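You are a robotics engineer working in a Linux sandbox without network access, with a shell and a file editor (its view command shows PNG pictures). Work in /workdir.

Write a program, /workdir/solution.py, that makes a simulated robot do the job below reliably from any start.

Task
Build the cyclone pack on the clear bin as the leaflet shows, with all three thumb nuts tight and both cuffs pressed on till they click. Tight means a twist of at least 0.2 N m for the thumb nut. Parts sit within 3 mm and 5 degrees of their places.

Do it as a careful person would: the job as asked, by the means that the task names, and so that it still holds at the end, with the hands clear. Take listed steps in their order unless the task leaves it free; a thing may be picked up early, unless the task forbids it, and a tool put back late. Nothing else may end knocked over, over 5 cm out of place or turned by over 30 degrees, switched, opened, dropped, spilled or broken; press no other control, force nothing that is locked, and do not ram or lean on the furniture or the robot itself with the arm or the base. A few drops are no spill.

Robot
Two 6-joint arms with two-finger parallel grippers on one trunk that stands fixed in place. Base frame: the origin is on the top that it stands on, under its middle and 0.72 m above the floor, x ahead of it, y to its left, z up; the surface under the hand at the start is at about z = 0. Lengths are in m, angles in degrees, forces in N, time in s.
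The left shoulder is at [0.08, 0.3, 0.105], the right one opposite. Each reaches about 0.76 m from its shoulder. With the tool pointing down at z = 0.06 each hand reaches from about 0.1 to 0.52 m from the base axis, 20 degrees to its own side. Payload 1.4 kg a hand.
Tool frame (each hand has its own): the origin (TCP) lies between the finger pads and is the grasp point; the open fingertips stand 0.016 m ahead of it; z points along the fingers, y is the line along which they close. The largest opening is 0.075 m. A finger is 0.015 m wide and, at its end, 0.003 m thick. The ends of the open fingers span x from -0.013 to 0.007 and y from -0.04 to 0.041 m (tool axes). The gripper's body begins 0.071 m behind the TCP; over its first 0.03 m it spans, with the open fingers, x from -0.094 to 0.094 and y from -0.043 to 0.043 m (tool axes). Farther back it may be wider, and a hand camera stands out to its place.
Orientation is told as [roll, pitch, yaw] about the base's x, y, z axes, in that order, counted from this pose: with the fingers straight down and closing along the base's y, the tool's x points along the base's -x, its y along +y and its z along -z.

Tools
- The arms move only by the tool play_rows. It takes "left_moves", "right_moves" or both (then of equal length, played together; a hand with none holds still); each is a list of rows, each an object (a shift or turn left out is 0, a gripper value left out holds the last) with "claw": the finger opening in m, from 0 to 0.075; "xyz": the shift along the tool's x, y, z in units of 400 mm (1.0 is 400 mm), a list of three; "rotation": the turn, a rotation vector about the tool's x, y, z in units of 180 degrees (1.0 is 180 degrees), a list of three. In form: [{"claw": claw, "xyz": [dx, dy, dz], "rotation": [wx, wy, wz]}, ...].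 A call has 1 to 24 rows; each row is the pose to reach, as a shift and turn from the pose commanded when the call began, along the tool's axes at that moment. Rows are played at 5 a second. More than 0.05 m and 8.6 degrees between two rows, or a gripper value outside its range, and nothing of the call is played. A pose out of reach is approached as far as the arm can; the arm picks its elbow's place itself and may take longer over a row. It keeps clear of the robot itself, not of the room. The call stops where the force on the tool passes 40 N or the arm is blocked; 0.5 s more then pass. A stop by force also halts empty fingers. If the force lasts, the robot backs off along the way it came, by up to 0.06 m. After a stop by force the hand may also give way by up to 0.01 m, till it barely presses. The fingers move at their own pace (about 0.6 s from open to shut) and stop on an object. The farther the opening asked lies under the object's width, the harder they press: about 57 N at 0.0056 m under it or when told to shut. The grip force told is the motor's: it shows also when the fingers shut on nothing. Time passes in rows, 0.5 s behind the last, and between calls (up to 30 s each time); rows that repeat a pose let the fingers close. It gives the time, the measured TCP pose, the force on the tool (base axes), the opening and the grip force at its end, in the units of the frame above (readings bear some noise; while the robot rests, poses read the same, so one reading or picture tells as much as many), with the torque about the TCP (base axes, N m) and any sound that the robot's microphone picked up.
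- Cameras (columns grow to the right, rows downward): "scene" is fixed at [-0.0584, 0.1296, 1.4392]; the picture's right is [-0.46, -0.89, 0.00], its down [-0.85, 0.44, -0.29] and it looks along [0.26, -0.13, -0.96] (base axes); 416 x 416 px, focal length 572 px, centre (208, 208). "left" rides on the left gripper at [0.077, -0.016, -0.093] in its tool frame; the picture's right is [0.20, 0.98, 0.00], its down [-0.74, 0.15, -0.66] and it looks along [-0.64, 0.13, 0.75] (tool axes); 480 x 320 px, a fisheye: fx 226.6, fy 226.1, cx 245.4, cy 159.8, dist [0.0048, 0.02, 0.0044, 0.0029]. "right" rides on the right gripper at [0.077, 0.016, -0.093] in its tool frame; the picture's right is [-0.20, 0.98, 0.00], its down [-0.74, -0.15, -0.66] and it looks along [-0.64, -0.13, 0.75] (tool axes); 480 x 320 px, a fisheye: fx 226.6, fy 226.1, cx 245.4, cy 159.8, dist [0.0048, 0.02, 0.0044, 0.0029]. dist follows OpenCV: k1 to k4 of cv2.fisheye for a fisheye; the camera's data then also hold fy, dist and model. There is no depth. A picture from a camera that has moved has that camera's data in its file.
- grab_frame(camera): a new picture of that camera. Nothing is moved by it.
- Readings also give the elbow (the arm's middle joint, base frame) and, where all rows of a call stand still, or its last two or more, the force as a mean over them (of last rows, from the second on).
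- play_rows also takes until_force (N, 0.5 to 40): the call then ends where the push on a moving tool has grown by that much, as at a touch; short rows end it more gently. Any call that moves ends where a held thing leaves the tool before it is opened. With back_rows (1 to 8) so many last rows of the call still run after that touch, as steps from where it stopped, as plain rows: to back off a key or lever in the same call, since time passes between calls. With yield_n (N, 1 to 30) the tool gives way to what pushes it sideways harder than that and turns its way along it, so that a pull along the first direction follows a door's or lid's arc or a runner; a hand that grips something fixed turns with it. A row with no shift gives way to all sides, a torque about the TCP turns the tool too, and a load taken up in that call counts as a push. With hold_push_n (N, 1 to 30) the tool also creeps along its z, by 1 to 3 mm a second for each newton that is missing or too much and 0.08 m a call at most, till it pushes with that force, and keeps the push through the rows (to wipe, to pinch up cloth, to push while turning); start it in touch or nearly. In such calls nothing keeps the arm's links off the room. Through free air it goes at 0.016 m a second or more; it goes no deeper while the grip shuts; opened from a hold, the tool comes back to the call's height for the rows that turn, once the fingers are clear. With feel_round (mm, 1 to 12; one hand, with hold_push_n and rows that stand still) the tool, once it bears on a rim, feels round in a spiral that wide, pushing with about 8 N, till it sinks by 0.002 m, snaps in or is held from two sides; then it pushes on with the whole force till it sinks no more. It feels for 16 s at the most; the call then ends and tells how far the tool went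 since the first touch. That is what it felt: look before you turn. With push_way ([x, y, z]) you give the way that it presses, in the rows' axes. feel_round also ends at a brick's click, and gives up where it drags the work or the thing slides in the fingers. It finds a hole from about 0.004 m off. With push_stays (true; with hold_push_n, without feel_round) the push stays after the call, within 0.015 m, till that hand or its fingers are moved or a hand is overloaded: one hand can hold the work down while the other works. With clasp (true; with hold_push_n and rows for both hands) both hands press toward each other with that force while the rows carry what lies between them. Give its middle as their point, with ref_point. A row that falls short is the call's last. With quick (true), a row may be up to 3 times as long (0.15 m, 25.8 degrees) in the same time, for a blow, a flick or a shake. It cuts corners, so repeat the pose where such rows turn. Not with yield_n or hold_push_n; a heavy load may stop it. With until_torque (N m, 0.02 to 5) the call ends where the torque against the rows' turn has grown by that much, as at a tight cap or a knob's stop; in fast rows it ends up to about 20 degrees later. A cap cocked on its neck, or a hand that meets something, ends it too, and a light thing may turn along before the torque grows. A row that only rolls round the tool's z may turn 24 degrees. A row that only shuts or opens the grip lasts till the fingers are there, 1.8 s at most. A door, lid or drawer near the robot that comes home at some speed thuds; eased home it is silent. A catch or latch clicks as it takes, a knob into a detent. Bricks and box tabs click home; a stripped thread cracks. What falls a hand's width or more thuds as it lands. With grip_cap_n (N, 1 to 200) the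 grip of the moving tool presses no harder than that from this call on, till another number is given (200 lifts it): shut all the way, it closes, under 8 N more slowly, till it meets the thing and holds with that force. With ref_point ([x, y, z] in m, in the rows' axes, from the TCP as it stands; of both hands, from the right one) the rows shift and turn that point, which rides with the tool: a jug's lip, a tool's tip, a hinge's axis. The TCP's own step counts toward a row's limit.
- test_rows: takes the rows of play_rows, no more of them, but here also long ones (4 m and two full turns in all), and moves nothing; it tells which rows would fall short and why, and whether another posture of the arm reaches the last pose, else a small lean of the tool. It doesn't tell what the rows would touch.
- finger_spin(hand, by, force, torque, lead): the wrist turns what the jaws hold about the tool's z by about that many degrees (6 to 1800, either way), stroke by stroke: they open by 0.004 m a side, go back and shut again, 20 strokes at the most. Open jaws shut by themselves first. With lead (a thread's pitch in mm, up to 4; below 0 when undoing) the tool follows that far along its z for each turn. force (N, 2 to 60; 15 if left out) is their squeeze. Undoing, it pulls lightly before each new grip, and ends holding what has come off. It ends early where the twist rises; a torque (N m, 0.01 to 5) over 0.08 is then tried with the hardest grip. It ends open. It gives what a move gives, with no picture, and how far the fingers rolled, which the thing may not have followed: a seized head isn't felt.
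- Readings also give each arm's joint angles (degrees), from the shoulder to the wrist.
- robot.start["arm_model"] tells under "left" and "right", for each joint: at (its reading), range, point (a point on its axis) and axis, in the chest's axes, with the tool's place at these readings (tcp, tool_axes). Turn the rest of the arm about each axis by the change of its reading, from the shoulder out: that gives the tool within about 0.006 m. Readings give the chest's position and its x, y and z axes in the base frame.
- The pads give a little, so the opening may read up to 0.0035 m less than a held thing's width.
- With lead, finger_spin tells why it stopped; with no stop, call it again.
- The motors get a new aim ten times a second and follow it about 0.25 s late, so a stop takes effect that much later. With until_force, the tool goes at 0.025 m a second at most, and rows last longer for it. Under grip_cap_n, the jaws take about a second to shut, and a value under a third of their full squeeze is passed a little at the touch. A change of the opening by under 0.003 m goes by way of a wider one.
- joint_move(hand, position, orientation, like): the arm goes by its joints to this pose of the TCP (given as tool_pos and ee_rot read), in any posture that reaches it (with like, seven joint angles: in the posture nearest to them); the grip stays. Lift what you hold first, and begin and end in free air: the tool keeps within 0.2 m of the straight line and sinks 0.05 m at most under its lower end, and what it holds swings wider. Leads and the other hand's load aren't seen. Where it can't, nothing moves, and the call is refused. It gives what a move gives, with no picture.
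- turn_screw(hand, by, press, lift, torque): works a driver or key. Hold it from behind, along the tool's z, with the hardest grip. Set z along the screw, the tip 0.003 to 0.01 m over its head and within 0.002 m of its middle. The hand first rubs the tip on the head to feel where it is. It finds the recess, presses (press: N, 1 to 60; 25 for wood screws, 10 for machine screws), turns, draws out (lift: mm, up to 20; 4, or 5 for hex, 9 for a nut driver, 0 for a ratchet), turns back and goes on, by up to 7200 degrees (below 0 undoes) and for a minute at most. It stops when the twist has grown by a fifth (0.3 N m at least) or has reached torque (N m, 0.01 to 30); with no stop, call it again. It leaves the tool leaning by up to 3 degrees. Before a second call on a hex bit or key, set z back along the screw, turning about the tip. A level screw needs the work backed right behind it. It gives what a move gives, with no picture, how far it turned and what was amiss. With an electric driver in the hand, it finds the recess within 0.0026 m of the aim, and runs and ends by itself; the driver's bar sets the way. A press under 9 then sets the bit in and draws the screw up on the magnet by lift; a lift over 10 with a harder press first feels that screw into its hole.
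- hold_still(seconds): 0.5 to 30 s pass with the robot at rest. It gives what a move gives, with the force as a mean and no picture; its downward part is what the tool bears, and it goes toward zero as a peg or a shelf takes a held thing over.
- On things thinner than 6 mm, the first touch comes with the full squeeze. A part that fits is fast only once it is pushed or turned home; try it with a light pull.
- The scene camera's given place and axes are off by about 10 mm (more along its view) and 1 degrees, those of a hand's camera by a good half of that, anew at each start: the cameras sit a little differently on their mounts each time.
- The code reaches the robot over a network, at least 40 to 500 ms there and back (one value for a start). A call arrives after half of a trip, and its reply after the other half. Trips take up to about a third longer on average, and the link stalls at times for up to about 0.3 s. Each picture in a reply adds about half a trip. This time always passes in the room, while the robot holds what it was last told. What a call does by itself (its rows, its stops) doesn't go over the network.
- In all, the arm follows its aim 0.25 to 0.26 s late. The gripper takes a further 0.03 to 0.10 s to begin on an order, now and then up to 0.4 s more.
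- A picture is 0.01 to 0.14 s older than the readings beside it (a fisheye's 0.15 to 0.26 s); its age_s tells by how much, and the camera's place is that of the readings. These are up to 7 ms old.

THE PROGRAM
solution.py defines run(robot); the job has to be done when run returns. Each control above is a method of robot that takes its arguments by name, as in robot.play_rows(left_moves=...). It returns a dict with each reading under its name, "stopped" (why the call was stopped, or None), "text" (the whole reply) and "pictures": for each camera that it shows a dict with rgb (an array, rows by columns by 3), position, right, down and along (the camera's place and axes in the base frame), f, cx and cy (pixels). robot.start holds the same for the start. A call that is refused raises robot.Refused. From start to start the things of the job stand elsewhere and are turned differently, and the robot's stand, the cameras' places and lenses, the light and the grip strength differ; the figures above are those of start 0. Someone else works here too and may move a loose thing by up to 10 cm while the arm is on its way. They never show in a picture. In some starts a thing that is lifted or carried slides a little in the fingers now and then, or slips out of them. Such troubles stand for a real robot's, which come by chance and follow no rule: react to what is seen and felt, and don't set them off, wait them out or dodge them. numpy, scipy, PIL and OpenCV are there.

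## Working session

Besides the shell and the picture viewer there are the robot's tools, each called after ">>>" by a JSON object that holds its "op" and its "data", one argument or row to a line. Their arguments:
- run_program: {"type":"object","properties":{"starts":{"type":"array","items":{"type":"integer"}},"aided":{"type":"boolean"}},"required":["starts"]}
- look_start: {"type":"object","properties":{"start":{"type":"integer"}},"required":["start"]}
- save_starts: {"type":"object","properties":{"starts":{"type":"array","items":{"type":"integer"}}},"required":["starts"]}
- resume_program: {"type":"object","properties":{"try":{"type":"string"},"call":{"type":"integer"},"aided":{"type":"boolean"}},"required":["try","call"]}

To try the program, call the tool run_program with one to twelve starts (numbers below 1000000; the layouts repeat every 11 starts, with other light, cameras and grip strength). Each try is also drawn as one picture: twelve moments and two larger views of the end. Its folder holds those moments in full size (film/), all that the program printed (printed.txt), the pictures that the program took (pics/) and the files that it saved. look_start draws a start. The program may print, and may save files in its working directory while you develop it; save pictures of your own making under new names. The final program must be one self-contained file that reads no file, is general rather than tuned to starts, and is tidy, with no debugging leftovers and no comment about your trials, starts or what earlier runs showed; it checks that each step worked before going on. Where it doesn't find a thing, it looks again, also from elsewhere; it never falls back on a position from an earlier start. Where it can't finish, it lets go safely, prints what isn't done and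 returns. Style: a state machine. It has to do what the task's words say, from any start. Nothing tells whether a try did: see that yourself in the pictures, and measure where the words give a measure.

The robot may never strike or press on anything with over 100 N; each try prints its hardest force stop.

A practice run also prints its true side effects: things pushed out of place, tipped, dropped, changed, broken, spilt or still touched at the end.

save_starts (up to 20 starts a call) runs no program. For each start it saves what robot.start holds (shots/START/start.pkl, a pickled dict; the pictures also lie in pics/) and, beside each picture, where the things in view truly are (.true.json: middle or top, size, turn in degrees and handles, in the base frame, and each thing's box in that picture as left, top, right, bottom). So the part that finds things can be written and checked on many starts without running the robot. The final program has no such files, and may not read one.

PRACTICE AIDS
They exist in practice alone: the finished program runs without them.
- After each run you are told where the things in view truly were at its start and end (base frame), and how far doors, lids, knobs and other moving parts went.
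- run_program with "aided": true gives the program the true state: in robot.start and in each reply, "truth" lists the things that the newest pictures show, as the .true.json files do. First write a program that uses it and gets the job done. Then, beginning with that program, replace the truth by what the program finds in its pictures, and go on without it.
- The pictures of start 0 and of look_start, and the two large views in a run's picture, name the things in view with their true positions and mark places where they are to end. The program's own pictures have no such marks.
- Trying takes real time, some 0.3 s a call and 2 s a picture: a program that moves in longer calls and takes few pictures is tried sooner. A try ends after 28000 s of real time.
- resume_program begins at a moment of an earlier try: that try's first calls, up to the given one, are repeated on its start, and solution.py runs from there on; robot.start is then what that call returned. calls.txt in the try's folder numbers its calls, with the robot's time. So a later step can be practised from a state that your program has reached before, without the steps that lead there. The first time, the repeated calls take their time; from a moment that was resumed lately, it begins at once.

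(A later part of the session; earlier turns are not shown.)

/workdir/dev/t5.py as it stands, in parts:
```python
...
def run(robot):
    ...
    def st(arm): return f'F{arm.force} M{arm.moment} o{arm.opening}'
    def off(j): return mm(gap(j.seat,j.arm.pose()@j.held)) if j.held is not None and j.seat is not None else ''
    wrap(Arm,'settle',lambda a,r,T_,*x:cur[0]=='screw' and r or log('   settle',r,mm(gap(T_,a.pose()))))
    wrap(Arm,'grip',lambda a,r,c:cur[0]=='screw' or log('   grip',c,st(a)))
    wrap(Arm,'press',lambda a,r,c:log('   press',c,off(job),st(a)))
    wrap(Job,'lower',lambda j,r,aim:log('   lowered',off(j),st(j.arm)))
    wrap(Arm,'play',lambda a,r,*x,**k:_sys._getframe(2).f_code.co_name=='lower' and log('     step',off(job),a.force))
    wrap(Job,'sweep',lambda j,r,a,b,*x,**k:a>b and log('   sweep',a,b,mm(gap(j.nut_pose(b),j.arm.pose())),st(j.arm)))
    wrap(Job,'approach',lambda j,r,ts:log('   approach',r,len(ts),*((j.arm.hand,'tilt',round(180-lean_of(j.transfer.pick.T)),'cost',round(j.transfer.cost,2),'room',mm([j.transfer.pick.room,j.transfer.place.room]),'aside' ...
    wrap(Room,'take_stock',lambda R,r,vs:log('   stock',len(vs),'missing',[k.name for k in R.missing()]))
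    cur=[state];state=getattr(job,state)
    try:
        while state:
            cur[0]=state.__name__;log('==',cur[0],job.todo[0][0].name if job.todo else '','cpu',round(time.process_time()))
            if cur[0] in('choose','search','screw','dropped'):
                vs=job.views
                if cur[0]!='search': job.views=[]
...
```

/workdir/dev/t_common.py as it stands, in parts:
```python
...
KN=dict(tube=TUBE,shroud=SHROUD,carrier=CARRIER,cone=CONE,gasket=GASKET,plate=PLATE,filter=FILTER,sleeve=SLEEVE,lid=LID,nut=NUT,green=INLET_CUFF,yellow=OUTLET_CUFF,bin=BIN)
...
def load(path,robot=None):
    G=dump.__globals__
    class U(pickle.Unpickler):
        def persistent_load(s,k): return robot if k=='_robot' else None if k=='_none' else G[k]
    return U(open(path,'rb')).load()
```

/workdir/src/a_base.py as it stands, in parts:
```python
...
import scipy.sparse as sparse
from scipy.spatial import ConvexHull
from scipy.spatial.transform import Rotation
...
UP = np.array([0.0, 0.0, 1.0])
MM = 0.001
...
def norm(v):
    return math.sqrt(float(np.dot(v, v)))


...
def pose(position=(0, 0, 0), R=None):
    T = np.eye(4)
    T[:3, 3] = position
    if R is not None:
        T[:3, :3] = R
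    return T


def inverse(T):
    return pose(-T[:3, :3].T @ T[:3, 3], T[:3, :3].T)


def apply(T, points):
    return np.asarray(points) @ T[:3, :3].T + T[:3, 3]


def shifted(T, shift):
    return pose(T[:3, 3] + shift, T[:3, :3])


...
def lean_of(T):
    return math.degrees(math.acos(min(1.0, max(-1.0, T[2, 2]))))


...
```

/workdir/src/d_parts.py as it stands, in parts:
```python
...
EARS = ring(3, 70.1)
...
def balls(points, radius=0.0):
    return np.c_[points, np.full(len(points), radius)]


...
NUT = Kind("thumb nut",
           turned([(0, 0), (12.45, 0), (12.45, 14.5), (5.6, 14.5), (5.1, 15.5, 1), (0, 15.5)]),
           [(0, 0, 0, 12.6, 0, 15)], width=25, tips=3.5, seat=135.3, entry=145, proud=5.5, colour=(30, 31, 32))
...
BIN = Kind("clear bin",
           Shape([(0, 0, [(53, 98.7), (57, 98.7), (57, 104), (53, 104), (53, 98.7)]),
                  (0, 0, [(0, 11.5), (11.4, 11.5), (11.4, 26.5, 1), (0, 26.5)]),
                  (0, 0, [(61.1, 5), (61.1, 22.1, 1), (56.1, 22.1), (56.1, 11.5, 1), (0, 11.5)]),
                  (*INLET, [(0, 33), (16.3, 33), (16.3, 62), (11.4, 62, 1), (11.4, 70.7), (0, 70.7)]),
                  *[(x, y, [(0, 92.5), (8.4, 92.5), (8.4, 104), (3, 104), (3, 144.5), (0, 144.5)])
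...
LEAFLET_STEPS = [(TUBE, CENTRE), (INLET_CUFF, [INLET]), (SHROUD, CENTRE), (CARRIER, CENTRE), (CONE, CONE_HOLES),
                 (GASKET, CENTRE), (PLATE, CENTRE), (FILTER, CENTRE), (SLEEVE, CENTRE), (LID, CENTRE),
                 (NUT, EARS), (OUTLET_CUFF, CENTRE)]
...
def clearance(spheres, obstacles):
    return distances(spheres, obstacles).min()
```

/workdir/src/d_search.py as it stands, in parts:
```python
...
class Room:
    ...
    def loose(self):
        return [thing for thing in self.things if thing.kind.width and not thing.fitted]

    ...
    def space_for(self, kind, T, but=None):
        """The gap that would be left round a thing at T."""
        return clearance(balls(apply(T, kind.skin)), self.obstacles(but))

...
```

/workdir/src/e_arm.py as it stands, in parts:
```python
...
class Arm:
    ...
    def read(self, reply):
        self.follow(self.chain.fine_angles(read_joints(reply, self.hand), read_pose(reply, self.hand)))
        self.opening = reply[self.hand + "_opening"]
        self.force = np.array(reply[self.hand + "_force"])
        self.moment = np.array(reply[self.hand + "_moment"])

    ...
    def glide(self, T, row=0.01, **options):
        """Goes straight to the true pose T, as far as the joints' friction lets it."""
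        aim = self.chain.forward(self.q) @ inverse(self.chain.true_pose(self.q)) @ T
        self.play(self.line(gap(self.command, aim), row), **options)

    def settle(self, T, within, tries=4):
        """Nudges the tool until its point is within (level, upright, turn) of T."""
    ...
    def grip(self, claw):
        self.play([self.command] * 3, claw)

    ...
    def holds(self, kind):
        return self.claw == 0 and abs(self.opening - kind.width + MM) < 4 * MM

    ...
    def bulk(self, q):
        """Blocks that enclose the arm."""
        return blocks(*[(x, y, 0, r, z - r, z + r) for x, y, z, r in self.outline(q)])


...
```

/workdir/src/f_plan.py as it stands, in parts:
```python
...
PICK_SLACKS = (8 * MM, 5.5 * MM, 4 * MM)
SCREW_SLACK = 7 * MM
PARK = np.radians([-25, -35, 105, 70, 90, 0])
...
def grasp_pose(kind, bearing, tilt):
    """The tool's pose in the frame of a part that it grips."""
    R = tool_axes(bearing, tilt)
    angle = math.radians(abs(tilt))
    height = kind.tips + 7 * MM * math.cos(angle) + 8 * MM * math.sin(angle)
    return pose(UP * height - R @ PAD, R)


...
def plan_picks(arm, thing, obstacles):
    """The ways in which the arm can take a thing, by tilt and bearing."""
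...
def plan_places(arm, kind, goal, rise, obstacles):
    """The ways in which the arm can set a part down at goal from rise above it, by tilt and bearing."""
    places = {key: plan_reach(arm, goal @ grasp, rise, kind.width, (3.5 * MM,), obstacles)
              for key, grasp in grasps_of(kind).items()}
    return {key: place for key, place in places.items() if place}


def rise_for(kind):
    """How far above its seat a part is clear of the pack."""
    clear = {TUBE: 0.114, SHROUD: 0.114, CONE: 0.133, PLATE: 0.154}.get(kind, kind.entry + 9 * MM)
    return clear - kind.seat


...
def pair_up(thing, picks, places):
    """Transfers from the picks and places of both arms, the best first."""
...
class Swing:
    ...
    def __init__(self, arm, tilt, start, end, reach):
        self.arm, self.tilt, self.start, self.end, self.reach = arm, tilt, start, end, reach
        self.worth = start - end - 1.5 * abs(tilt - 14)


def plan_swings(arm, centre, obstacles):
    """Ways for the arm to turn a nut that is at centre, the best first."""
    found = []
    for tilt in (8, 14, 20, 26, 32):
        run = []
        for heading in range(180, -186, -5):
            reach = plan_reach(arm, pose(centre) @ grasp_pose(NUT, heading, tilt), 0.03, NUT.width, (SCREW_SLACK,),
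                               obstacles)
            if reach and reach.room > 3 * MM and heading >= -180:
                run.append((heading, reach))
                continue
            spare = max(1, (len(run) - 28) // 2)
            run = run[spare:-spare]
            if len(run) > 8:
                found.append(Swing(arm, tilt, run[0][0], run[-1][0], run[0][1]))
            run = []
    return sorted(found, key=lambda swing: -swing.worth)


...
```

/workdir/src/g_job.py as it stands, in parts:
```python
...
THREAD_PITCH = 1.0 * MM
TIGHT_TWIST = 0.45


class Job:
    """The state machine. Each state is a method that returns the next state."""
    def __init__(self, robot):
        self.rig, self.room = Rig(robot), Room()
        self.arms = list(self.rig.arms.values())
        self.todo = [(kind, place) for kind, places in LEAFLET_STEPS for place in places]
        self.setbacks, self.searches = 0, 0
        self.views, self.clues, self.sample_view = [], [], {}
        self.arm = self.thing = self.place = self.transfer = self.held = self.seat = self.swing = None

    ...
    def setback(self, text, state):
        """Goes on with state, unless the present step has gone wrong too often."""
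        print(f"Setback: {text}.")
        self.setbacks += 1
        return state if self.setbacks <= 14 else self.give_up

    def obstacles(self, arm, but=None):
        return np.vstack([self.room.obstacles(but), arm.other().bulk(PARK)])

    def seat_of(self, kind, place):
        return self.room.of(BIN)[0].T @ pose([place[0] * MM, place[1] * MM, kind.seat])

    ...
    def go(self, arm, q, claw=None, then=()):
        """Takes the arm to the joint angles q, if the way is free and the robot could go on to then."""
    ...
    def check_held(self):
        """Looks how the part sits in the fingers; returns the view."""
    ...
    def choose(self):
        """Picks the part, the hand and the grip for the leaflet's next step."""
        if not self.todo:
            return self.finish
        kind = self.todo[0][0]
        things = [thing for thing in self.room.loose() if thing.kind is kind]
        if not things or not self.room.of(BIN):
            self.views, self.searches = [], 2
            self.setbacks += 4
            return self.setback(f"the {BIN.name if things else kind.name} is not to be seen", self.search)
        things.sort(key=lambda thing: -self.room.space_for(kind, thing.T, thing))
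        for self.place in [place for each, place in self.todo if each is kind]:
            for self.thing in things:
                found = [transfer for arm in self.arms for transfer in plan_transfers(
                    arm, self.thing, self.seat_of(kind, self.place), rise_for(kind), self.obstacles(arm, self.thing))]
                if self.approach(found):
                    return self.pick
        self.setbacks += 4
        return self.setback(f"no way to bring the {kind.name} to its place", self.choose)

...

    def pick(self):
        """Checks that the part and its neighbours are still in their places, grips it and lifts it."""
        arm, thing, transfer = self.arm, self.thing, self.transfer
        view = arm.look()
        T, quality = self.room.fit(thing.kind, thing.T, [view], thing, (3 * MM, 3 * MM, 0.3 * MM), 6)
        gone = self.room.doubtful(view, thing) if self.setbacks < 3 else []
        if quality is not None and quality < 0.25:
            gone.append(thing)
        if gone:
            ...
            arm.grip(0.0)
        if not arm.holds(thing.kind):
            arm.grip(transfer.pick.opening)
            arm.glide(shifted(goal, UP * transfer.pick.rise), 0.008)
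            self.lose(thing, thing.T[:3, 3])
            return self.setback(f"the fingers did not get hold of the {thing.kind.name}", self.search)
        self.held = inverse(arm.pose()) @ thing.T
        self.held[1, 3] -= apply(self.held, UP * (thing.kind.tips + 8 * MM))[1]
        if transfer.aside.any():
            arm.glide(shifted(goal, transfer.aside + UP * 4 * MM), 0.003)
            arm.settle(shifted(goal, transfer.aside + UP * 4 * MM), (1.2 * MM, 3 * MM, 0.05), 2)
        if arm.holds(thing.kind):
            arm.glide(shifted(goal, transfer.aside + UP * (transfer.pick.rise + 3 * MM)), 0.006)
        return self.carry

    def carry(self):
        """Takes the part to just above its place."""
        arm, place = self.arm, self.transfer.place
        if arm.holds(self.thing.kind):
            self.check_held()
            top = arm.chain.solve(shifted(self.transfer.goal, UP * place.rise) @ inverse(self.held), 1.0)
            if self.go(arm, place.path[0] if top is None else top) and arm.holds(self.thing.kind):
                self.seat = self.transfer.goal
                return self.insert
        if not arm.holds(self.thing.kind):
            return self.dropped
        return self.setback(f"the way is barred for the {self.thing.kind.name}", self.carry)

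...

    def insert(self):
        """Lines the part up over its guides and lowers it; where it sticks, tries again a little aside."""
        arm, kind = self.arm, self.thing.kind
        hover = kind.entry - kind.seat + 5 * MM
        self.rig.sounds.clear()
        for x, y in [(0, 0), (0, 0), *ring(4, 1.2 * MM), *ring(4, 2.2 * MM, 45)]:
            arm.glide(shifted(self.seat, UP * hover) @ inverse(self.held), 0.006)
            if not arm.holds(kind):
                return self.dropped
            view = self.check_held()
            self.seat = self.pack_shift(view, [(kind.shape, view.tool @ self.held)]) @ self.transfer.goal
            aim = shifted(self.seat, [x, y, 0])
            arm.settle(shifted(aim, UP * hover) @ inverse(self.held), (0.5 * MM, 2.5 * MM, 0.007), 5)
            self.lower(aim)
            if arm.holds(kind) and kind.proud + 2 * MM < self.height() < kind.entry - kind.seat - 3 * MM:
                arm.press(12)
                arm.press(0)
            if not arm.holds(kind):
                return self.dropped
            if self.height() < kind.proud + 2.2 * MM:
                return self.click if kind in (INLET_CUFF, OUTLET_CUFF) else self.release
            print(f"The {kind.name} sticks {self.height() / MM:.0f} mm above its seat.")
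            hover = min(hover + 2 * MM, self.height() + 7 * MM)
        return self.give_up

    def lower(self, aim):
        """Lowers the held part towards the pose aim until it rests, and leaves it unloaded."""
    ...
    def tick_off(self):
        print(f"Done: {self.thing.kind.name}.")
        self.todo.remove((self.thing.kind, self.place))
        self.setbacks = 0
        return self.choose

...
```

```bash
cd /workdir; python3 - <<'EOF'
s=open('/workdir/src/f_plan.py').read()
s=s.replace("SCREW_SLACK = 7 * MM","SCREW_SLACK = 5 * MM").replace("grasp_pose(NUT, heading, tilt), 0.03, NUT.width","grasp_pose(NUT, heading, tilt), 0.022, NUT.width").replace("reach.room > 3 * MM and heading","reach.room > 2.5 * MM and heading")
s=s.replace('''            spare = max(1, (len(run) - 28) // 2)
            run = run[spare:-spare]
''','''            run = run[max(0, len(run) - 28) // 2:][:28]
''')
s=s.replace("self.worth = start - end - 1.5 * abs(tilt - 14)","self.worth = start - end - 2 * abs(tilt - 14)")
open('/workdir/src/f_plan.py','w').write(s)
s=open('/workdir/src/a_base.py').read()
s=s.replace("from scipy.spatial import ConvexHull","from scipy.optimize import linear_sum_assignment\nfrom scipy.spatial import ConvexHull")
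open('/workdir/src/a_base.py','w').write(s)
s=open('/workdir/src/g_job.py').read()
a=s.index("        things.sort(key=lambda thing: -self.room");b=s.index("    def pick(self):")
s=s[:a]+'''        spots = [spot for each, spot in self.todo if each is kind]
        places = [self.places_for(things[0], self.seat_of(kind, spot), rise_for(kind)) for spot in spots]
        picks = [self.picks_for(thing) for thing in things]
        ways = [[pair_up(thing, pick, place) for place in places] for thing, pick in zip(things, picks)]
        costs = np.array([[found[0].cost if found else 20.0 for found in row] for row in ways])
        pairs = sorted(zip(*linear_sum_assignment(costs)), key=lambda pair: costs[pair] + 10 * (costs[pair] > 3.5)
                       - 2 * (ways[pair[0]][pair[1]][0].place.cost if costs[pair] < 3.5 else 0))
        for i, j in pairs:
            self.spot = None
            relays = self.relays(things[i], picks[i], places[j]) if costs[i, j] > 3.5 else []
            if relays and relays[0].cost + 1 < costs[i, j] and self.approach(relays):
                return self.pick
            self.spot = spots[j]
            if self.approach(ways[i][j]):
                return self.pick
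        self.spot = None
        for i, j in pairs:
            if self.approach(self.relays(things[i], picks[i], places[j])) or self.approach(self.clearings(things[i])):
                return self.pick
        print(f"There is no way to bring the {kind.name} to its place.")
        return self.give_up

    def picks_for(self, thing):
        return {arm: plan_picks(arm, thing, self.obstacles(arm, thing)) for arm in self.arms}

    def places_for(self, thing, goal, rise):
        return {arm: plan_places(arm, thing.kind, goal, rise, self.obstacles(arm, thing)) for arm in self.arms}

    def relays(self, thing, picks, places=None):
        """Transfers to free spots of the table; their cost includes that of going on from there to the places."""
        kind, found = thing.kind, []
        goals = [pose([x, y, 0]) for x in np.arange(0.16, 0.52, 0.04) for y in np.arange(-0.32, 0.33, 0.04)]
        spaces = [min(0.045, self.room.space_for(kind, goal)) for goal in goals]
        ranks = [norm(goal[:3, 3] - thing.T[:3, 3]) - 10 * space for goal, space in zip(goals, spaces)]
        order = [k for k in np.argsort(ranks) if spaces[k] > 0.012] if any(picks.values()) else []
        for count, k in enumerate(order[:40]):
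            if len(found) >= 6 and count >= 8:
                break
            transfers = pair_up(thing, picks, self.places_for(thing, goals[k], 0.03))[:2]
            if transfers:
                there = copy.copy(thing)
                there.T = goals[k]
                again = {arm: plan_picks(arm, there, self.obstacles(arm, thing)) for arm in self.arms}
                onward = pair_up(there, again, places or again)
                for transfer in transfers * bool(onward):
                    transfer.cost += onward[0].cost
                    found.append(transfer)
        return sorted(found, key=lambda transfer: transfer.cost)

    def clearings(self, thing):
        """Transfers that take one of a thing's near neighbours out of the way."""
        gaps = {other: clearance(balls(apply(thing.T, thing.kind.skin)), other.bulk())
                for other in self.room.loose() if other is not thing}
        for other in sorted(gaps, key=gaps.get):
            found = self.relays(other, self.picks_for(other)) if gaps[other] < 0.05 else []
            if found:
                return found
        return []

    def approach(self, transfers):
        """Brings a hand over the part for the first of the transfers that it can get to."""
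        for self.transfer in transfers[:12]:
            self.arm, self.thing, pick = self.transfer.arm, self.transfer.thing, self.transfer.pick
            if self.go(self.arm, pick.path[0], pick.opening, pick.path[1:]):
                return True
        return False

'''+s[b:]
s=s.replace("self.place = self.transfer","self.spot = self.transfer").replace("(self.thing.kind, self.place)","(self.thing.kind, self.spot)")
s=s.replace("[(kind, place) for kind, places in LEAFLET_STEPS for place in places]","[(kind, spot) for kind, spots in LEAFLET_STEPS for spot in spots]")
s=s.replace('''    def seat_of(self, kind, place):
        return self.room.of(BIN)[0].T @ pose([place[0] * MM, place[1] * MM, kind.seat])''','''    def seat_of(self, kind, spot):
        return self.room.of(BIN)[0].T @ pose([spot[0] * MM, spot[1] * MM, kind.seat])''')
s=s.replace("transfer.aside","transfer.pick.aside")
s=s.replace("                return self.insert\n        if not arm.holds","                return self.insert if self.spot else self.set_down\n        if not arm.holds")
s=s.replace('''    def insert(self):''','''    def set_down(self):
        """Stands the part on the table, to be gripped anew."""
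        arm, thing = self.arm, self.thing
        above = shifted(self.seat, UP * 6 * MM)
        arm.glide(above @ inverse(self.held), 0.006)
        if arm.holds(thing.kind):
            self.check_held()
            arm.settle(above @ inverse(self.held), (2 * MM, 2.5 * MM, 0.01))
            self.lower(self.seat)
        if not arm.holds(thing.kind):
            return self.dropped
        thing.T = shifted(self.seat, ((arm.pose() @ self.held)[:3, 3] - self.seat[:3, 3]) * [1, 1, 0])
        arm.grip(self.transfer.place.opening)
        self.held = None
        arm.glide(shifted(arm.pose(), UP * max(0.03, self.transfer.pick.rise)), 0.006)
        self.setbacks += 1
        print(f"Set the {thing.kind.name} down at a handier spot.")
        return self.choose if self.setbacks <= MOST_SETBACKS else self.give_up

    def insert(self):''')
s=s.replace("self.setbacks <= 14","self.setbacks <= MOST_SETBACKS").replace("TIGHT_TWIST = 0.45\n","TIGHT_TWIST = 0.45\nMOST_SETBACKS = 14\n")
open('/workdir/src/g_job.py','w').write(s)
s=open('/workdir/dev/t5.py').read()
s=s.replace("j.transfer.aside","j.transfer.pick.aside");open('/workdir/dev/t5.py','w').write(s)
EOF
cat > dev/p5.py <<'EOF'
from dv import *
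class FakeRig: pass
for n in eval(sys.argv[1]):
    arms,V,R,A=load(f'dev/bc{n}.pkl');t0=time.time();rig=FakeRig();rig.arms=arms
    for a in arms.values(): a.rig=rig;a.q=PARK;a.opening=0.075;a.allows=lambda *a:True;a.travel=(lambda a:lambda p,*x:setattr(a,'q',p[-1]) or True)(a)
    J=Job.__new__(Job);J.room=R;J.arms=list(arms.values());out=[];J.todo=[(k,s) for k,ss in LEAFLET_STEPS for s in ss];J.held=J.arm=None
    while J.todo and len(out)<30:
        if J.choose()!=J.pick: out.append('FAIL');break
        f=J.transfer;t=f.thing;kind=t.kind;nm=[k for k,v in KN.items() if v is kind][0]
        J.held=inverse(f.grasp);ok=J.go(f.arm,f.place.path[0]);J.held=None
        if f.cost>2 or not J.spot or not ok: out.append(f'{nm}:{f.arm.hand[0]}{180-lean_of(f.pick.T):.0f} c{f.cost:.1f} r{f.pick.room*1e3:.1f}/{f.place.room*1e3:.1f}'+(f' aside{(f.pick.aside*1e3).round()}' if f.pick.aside.any() else '')+('' if J.spot else f' RELAY{f.goal[:2,3]}')+('' if ok else ' NOROUTE'))
        t.T=f.goal
        if J.spot: t.fitted=True;J.todo.remove((kind,J.spot))
        if kind is NUT and J.spot==EARS[0]: out.append(str([(s.arm.hand[0],s.tilt,s.start-s.end) for s in sorted([s for a in J.arms for s in plan_swings(a,t.T[:3,3],J.obstacles(a,t))],key=lambda s:-s.worth)[:1]]))
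    print(n,round(time.time()-t0),' | '.join(out))
EOF
(python3 dev/p5.py "range(0,11,2)" > /tmp/o1 2>&1 &  python3 dev/p5.py "range(1,11,2)" >/tmp/o2 2>&1; wait); cat /tmp/o1 /tmp/o2
```

```text
Still running in the background as job /tmp/bash_jobs.1000/c7bc00d8d0eb (pid 3835).
```

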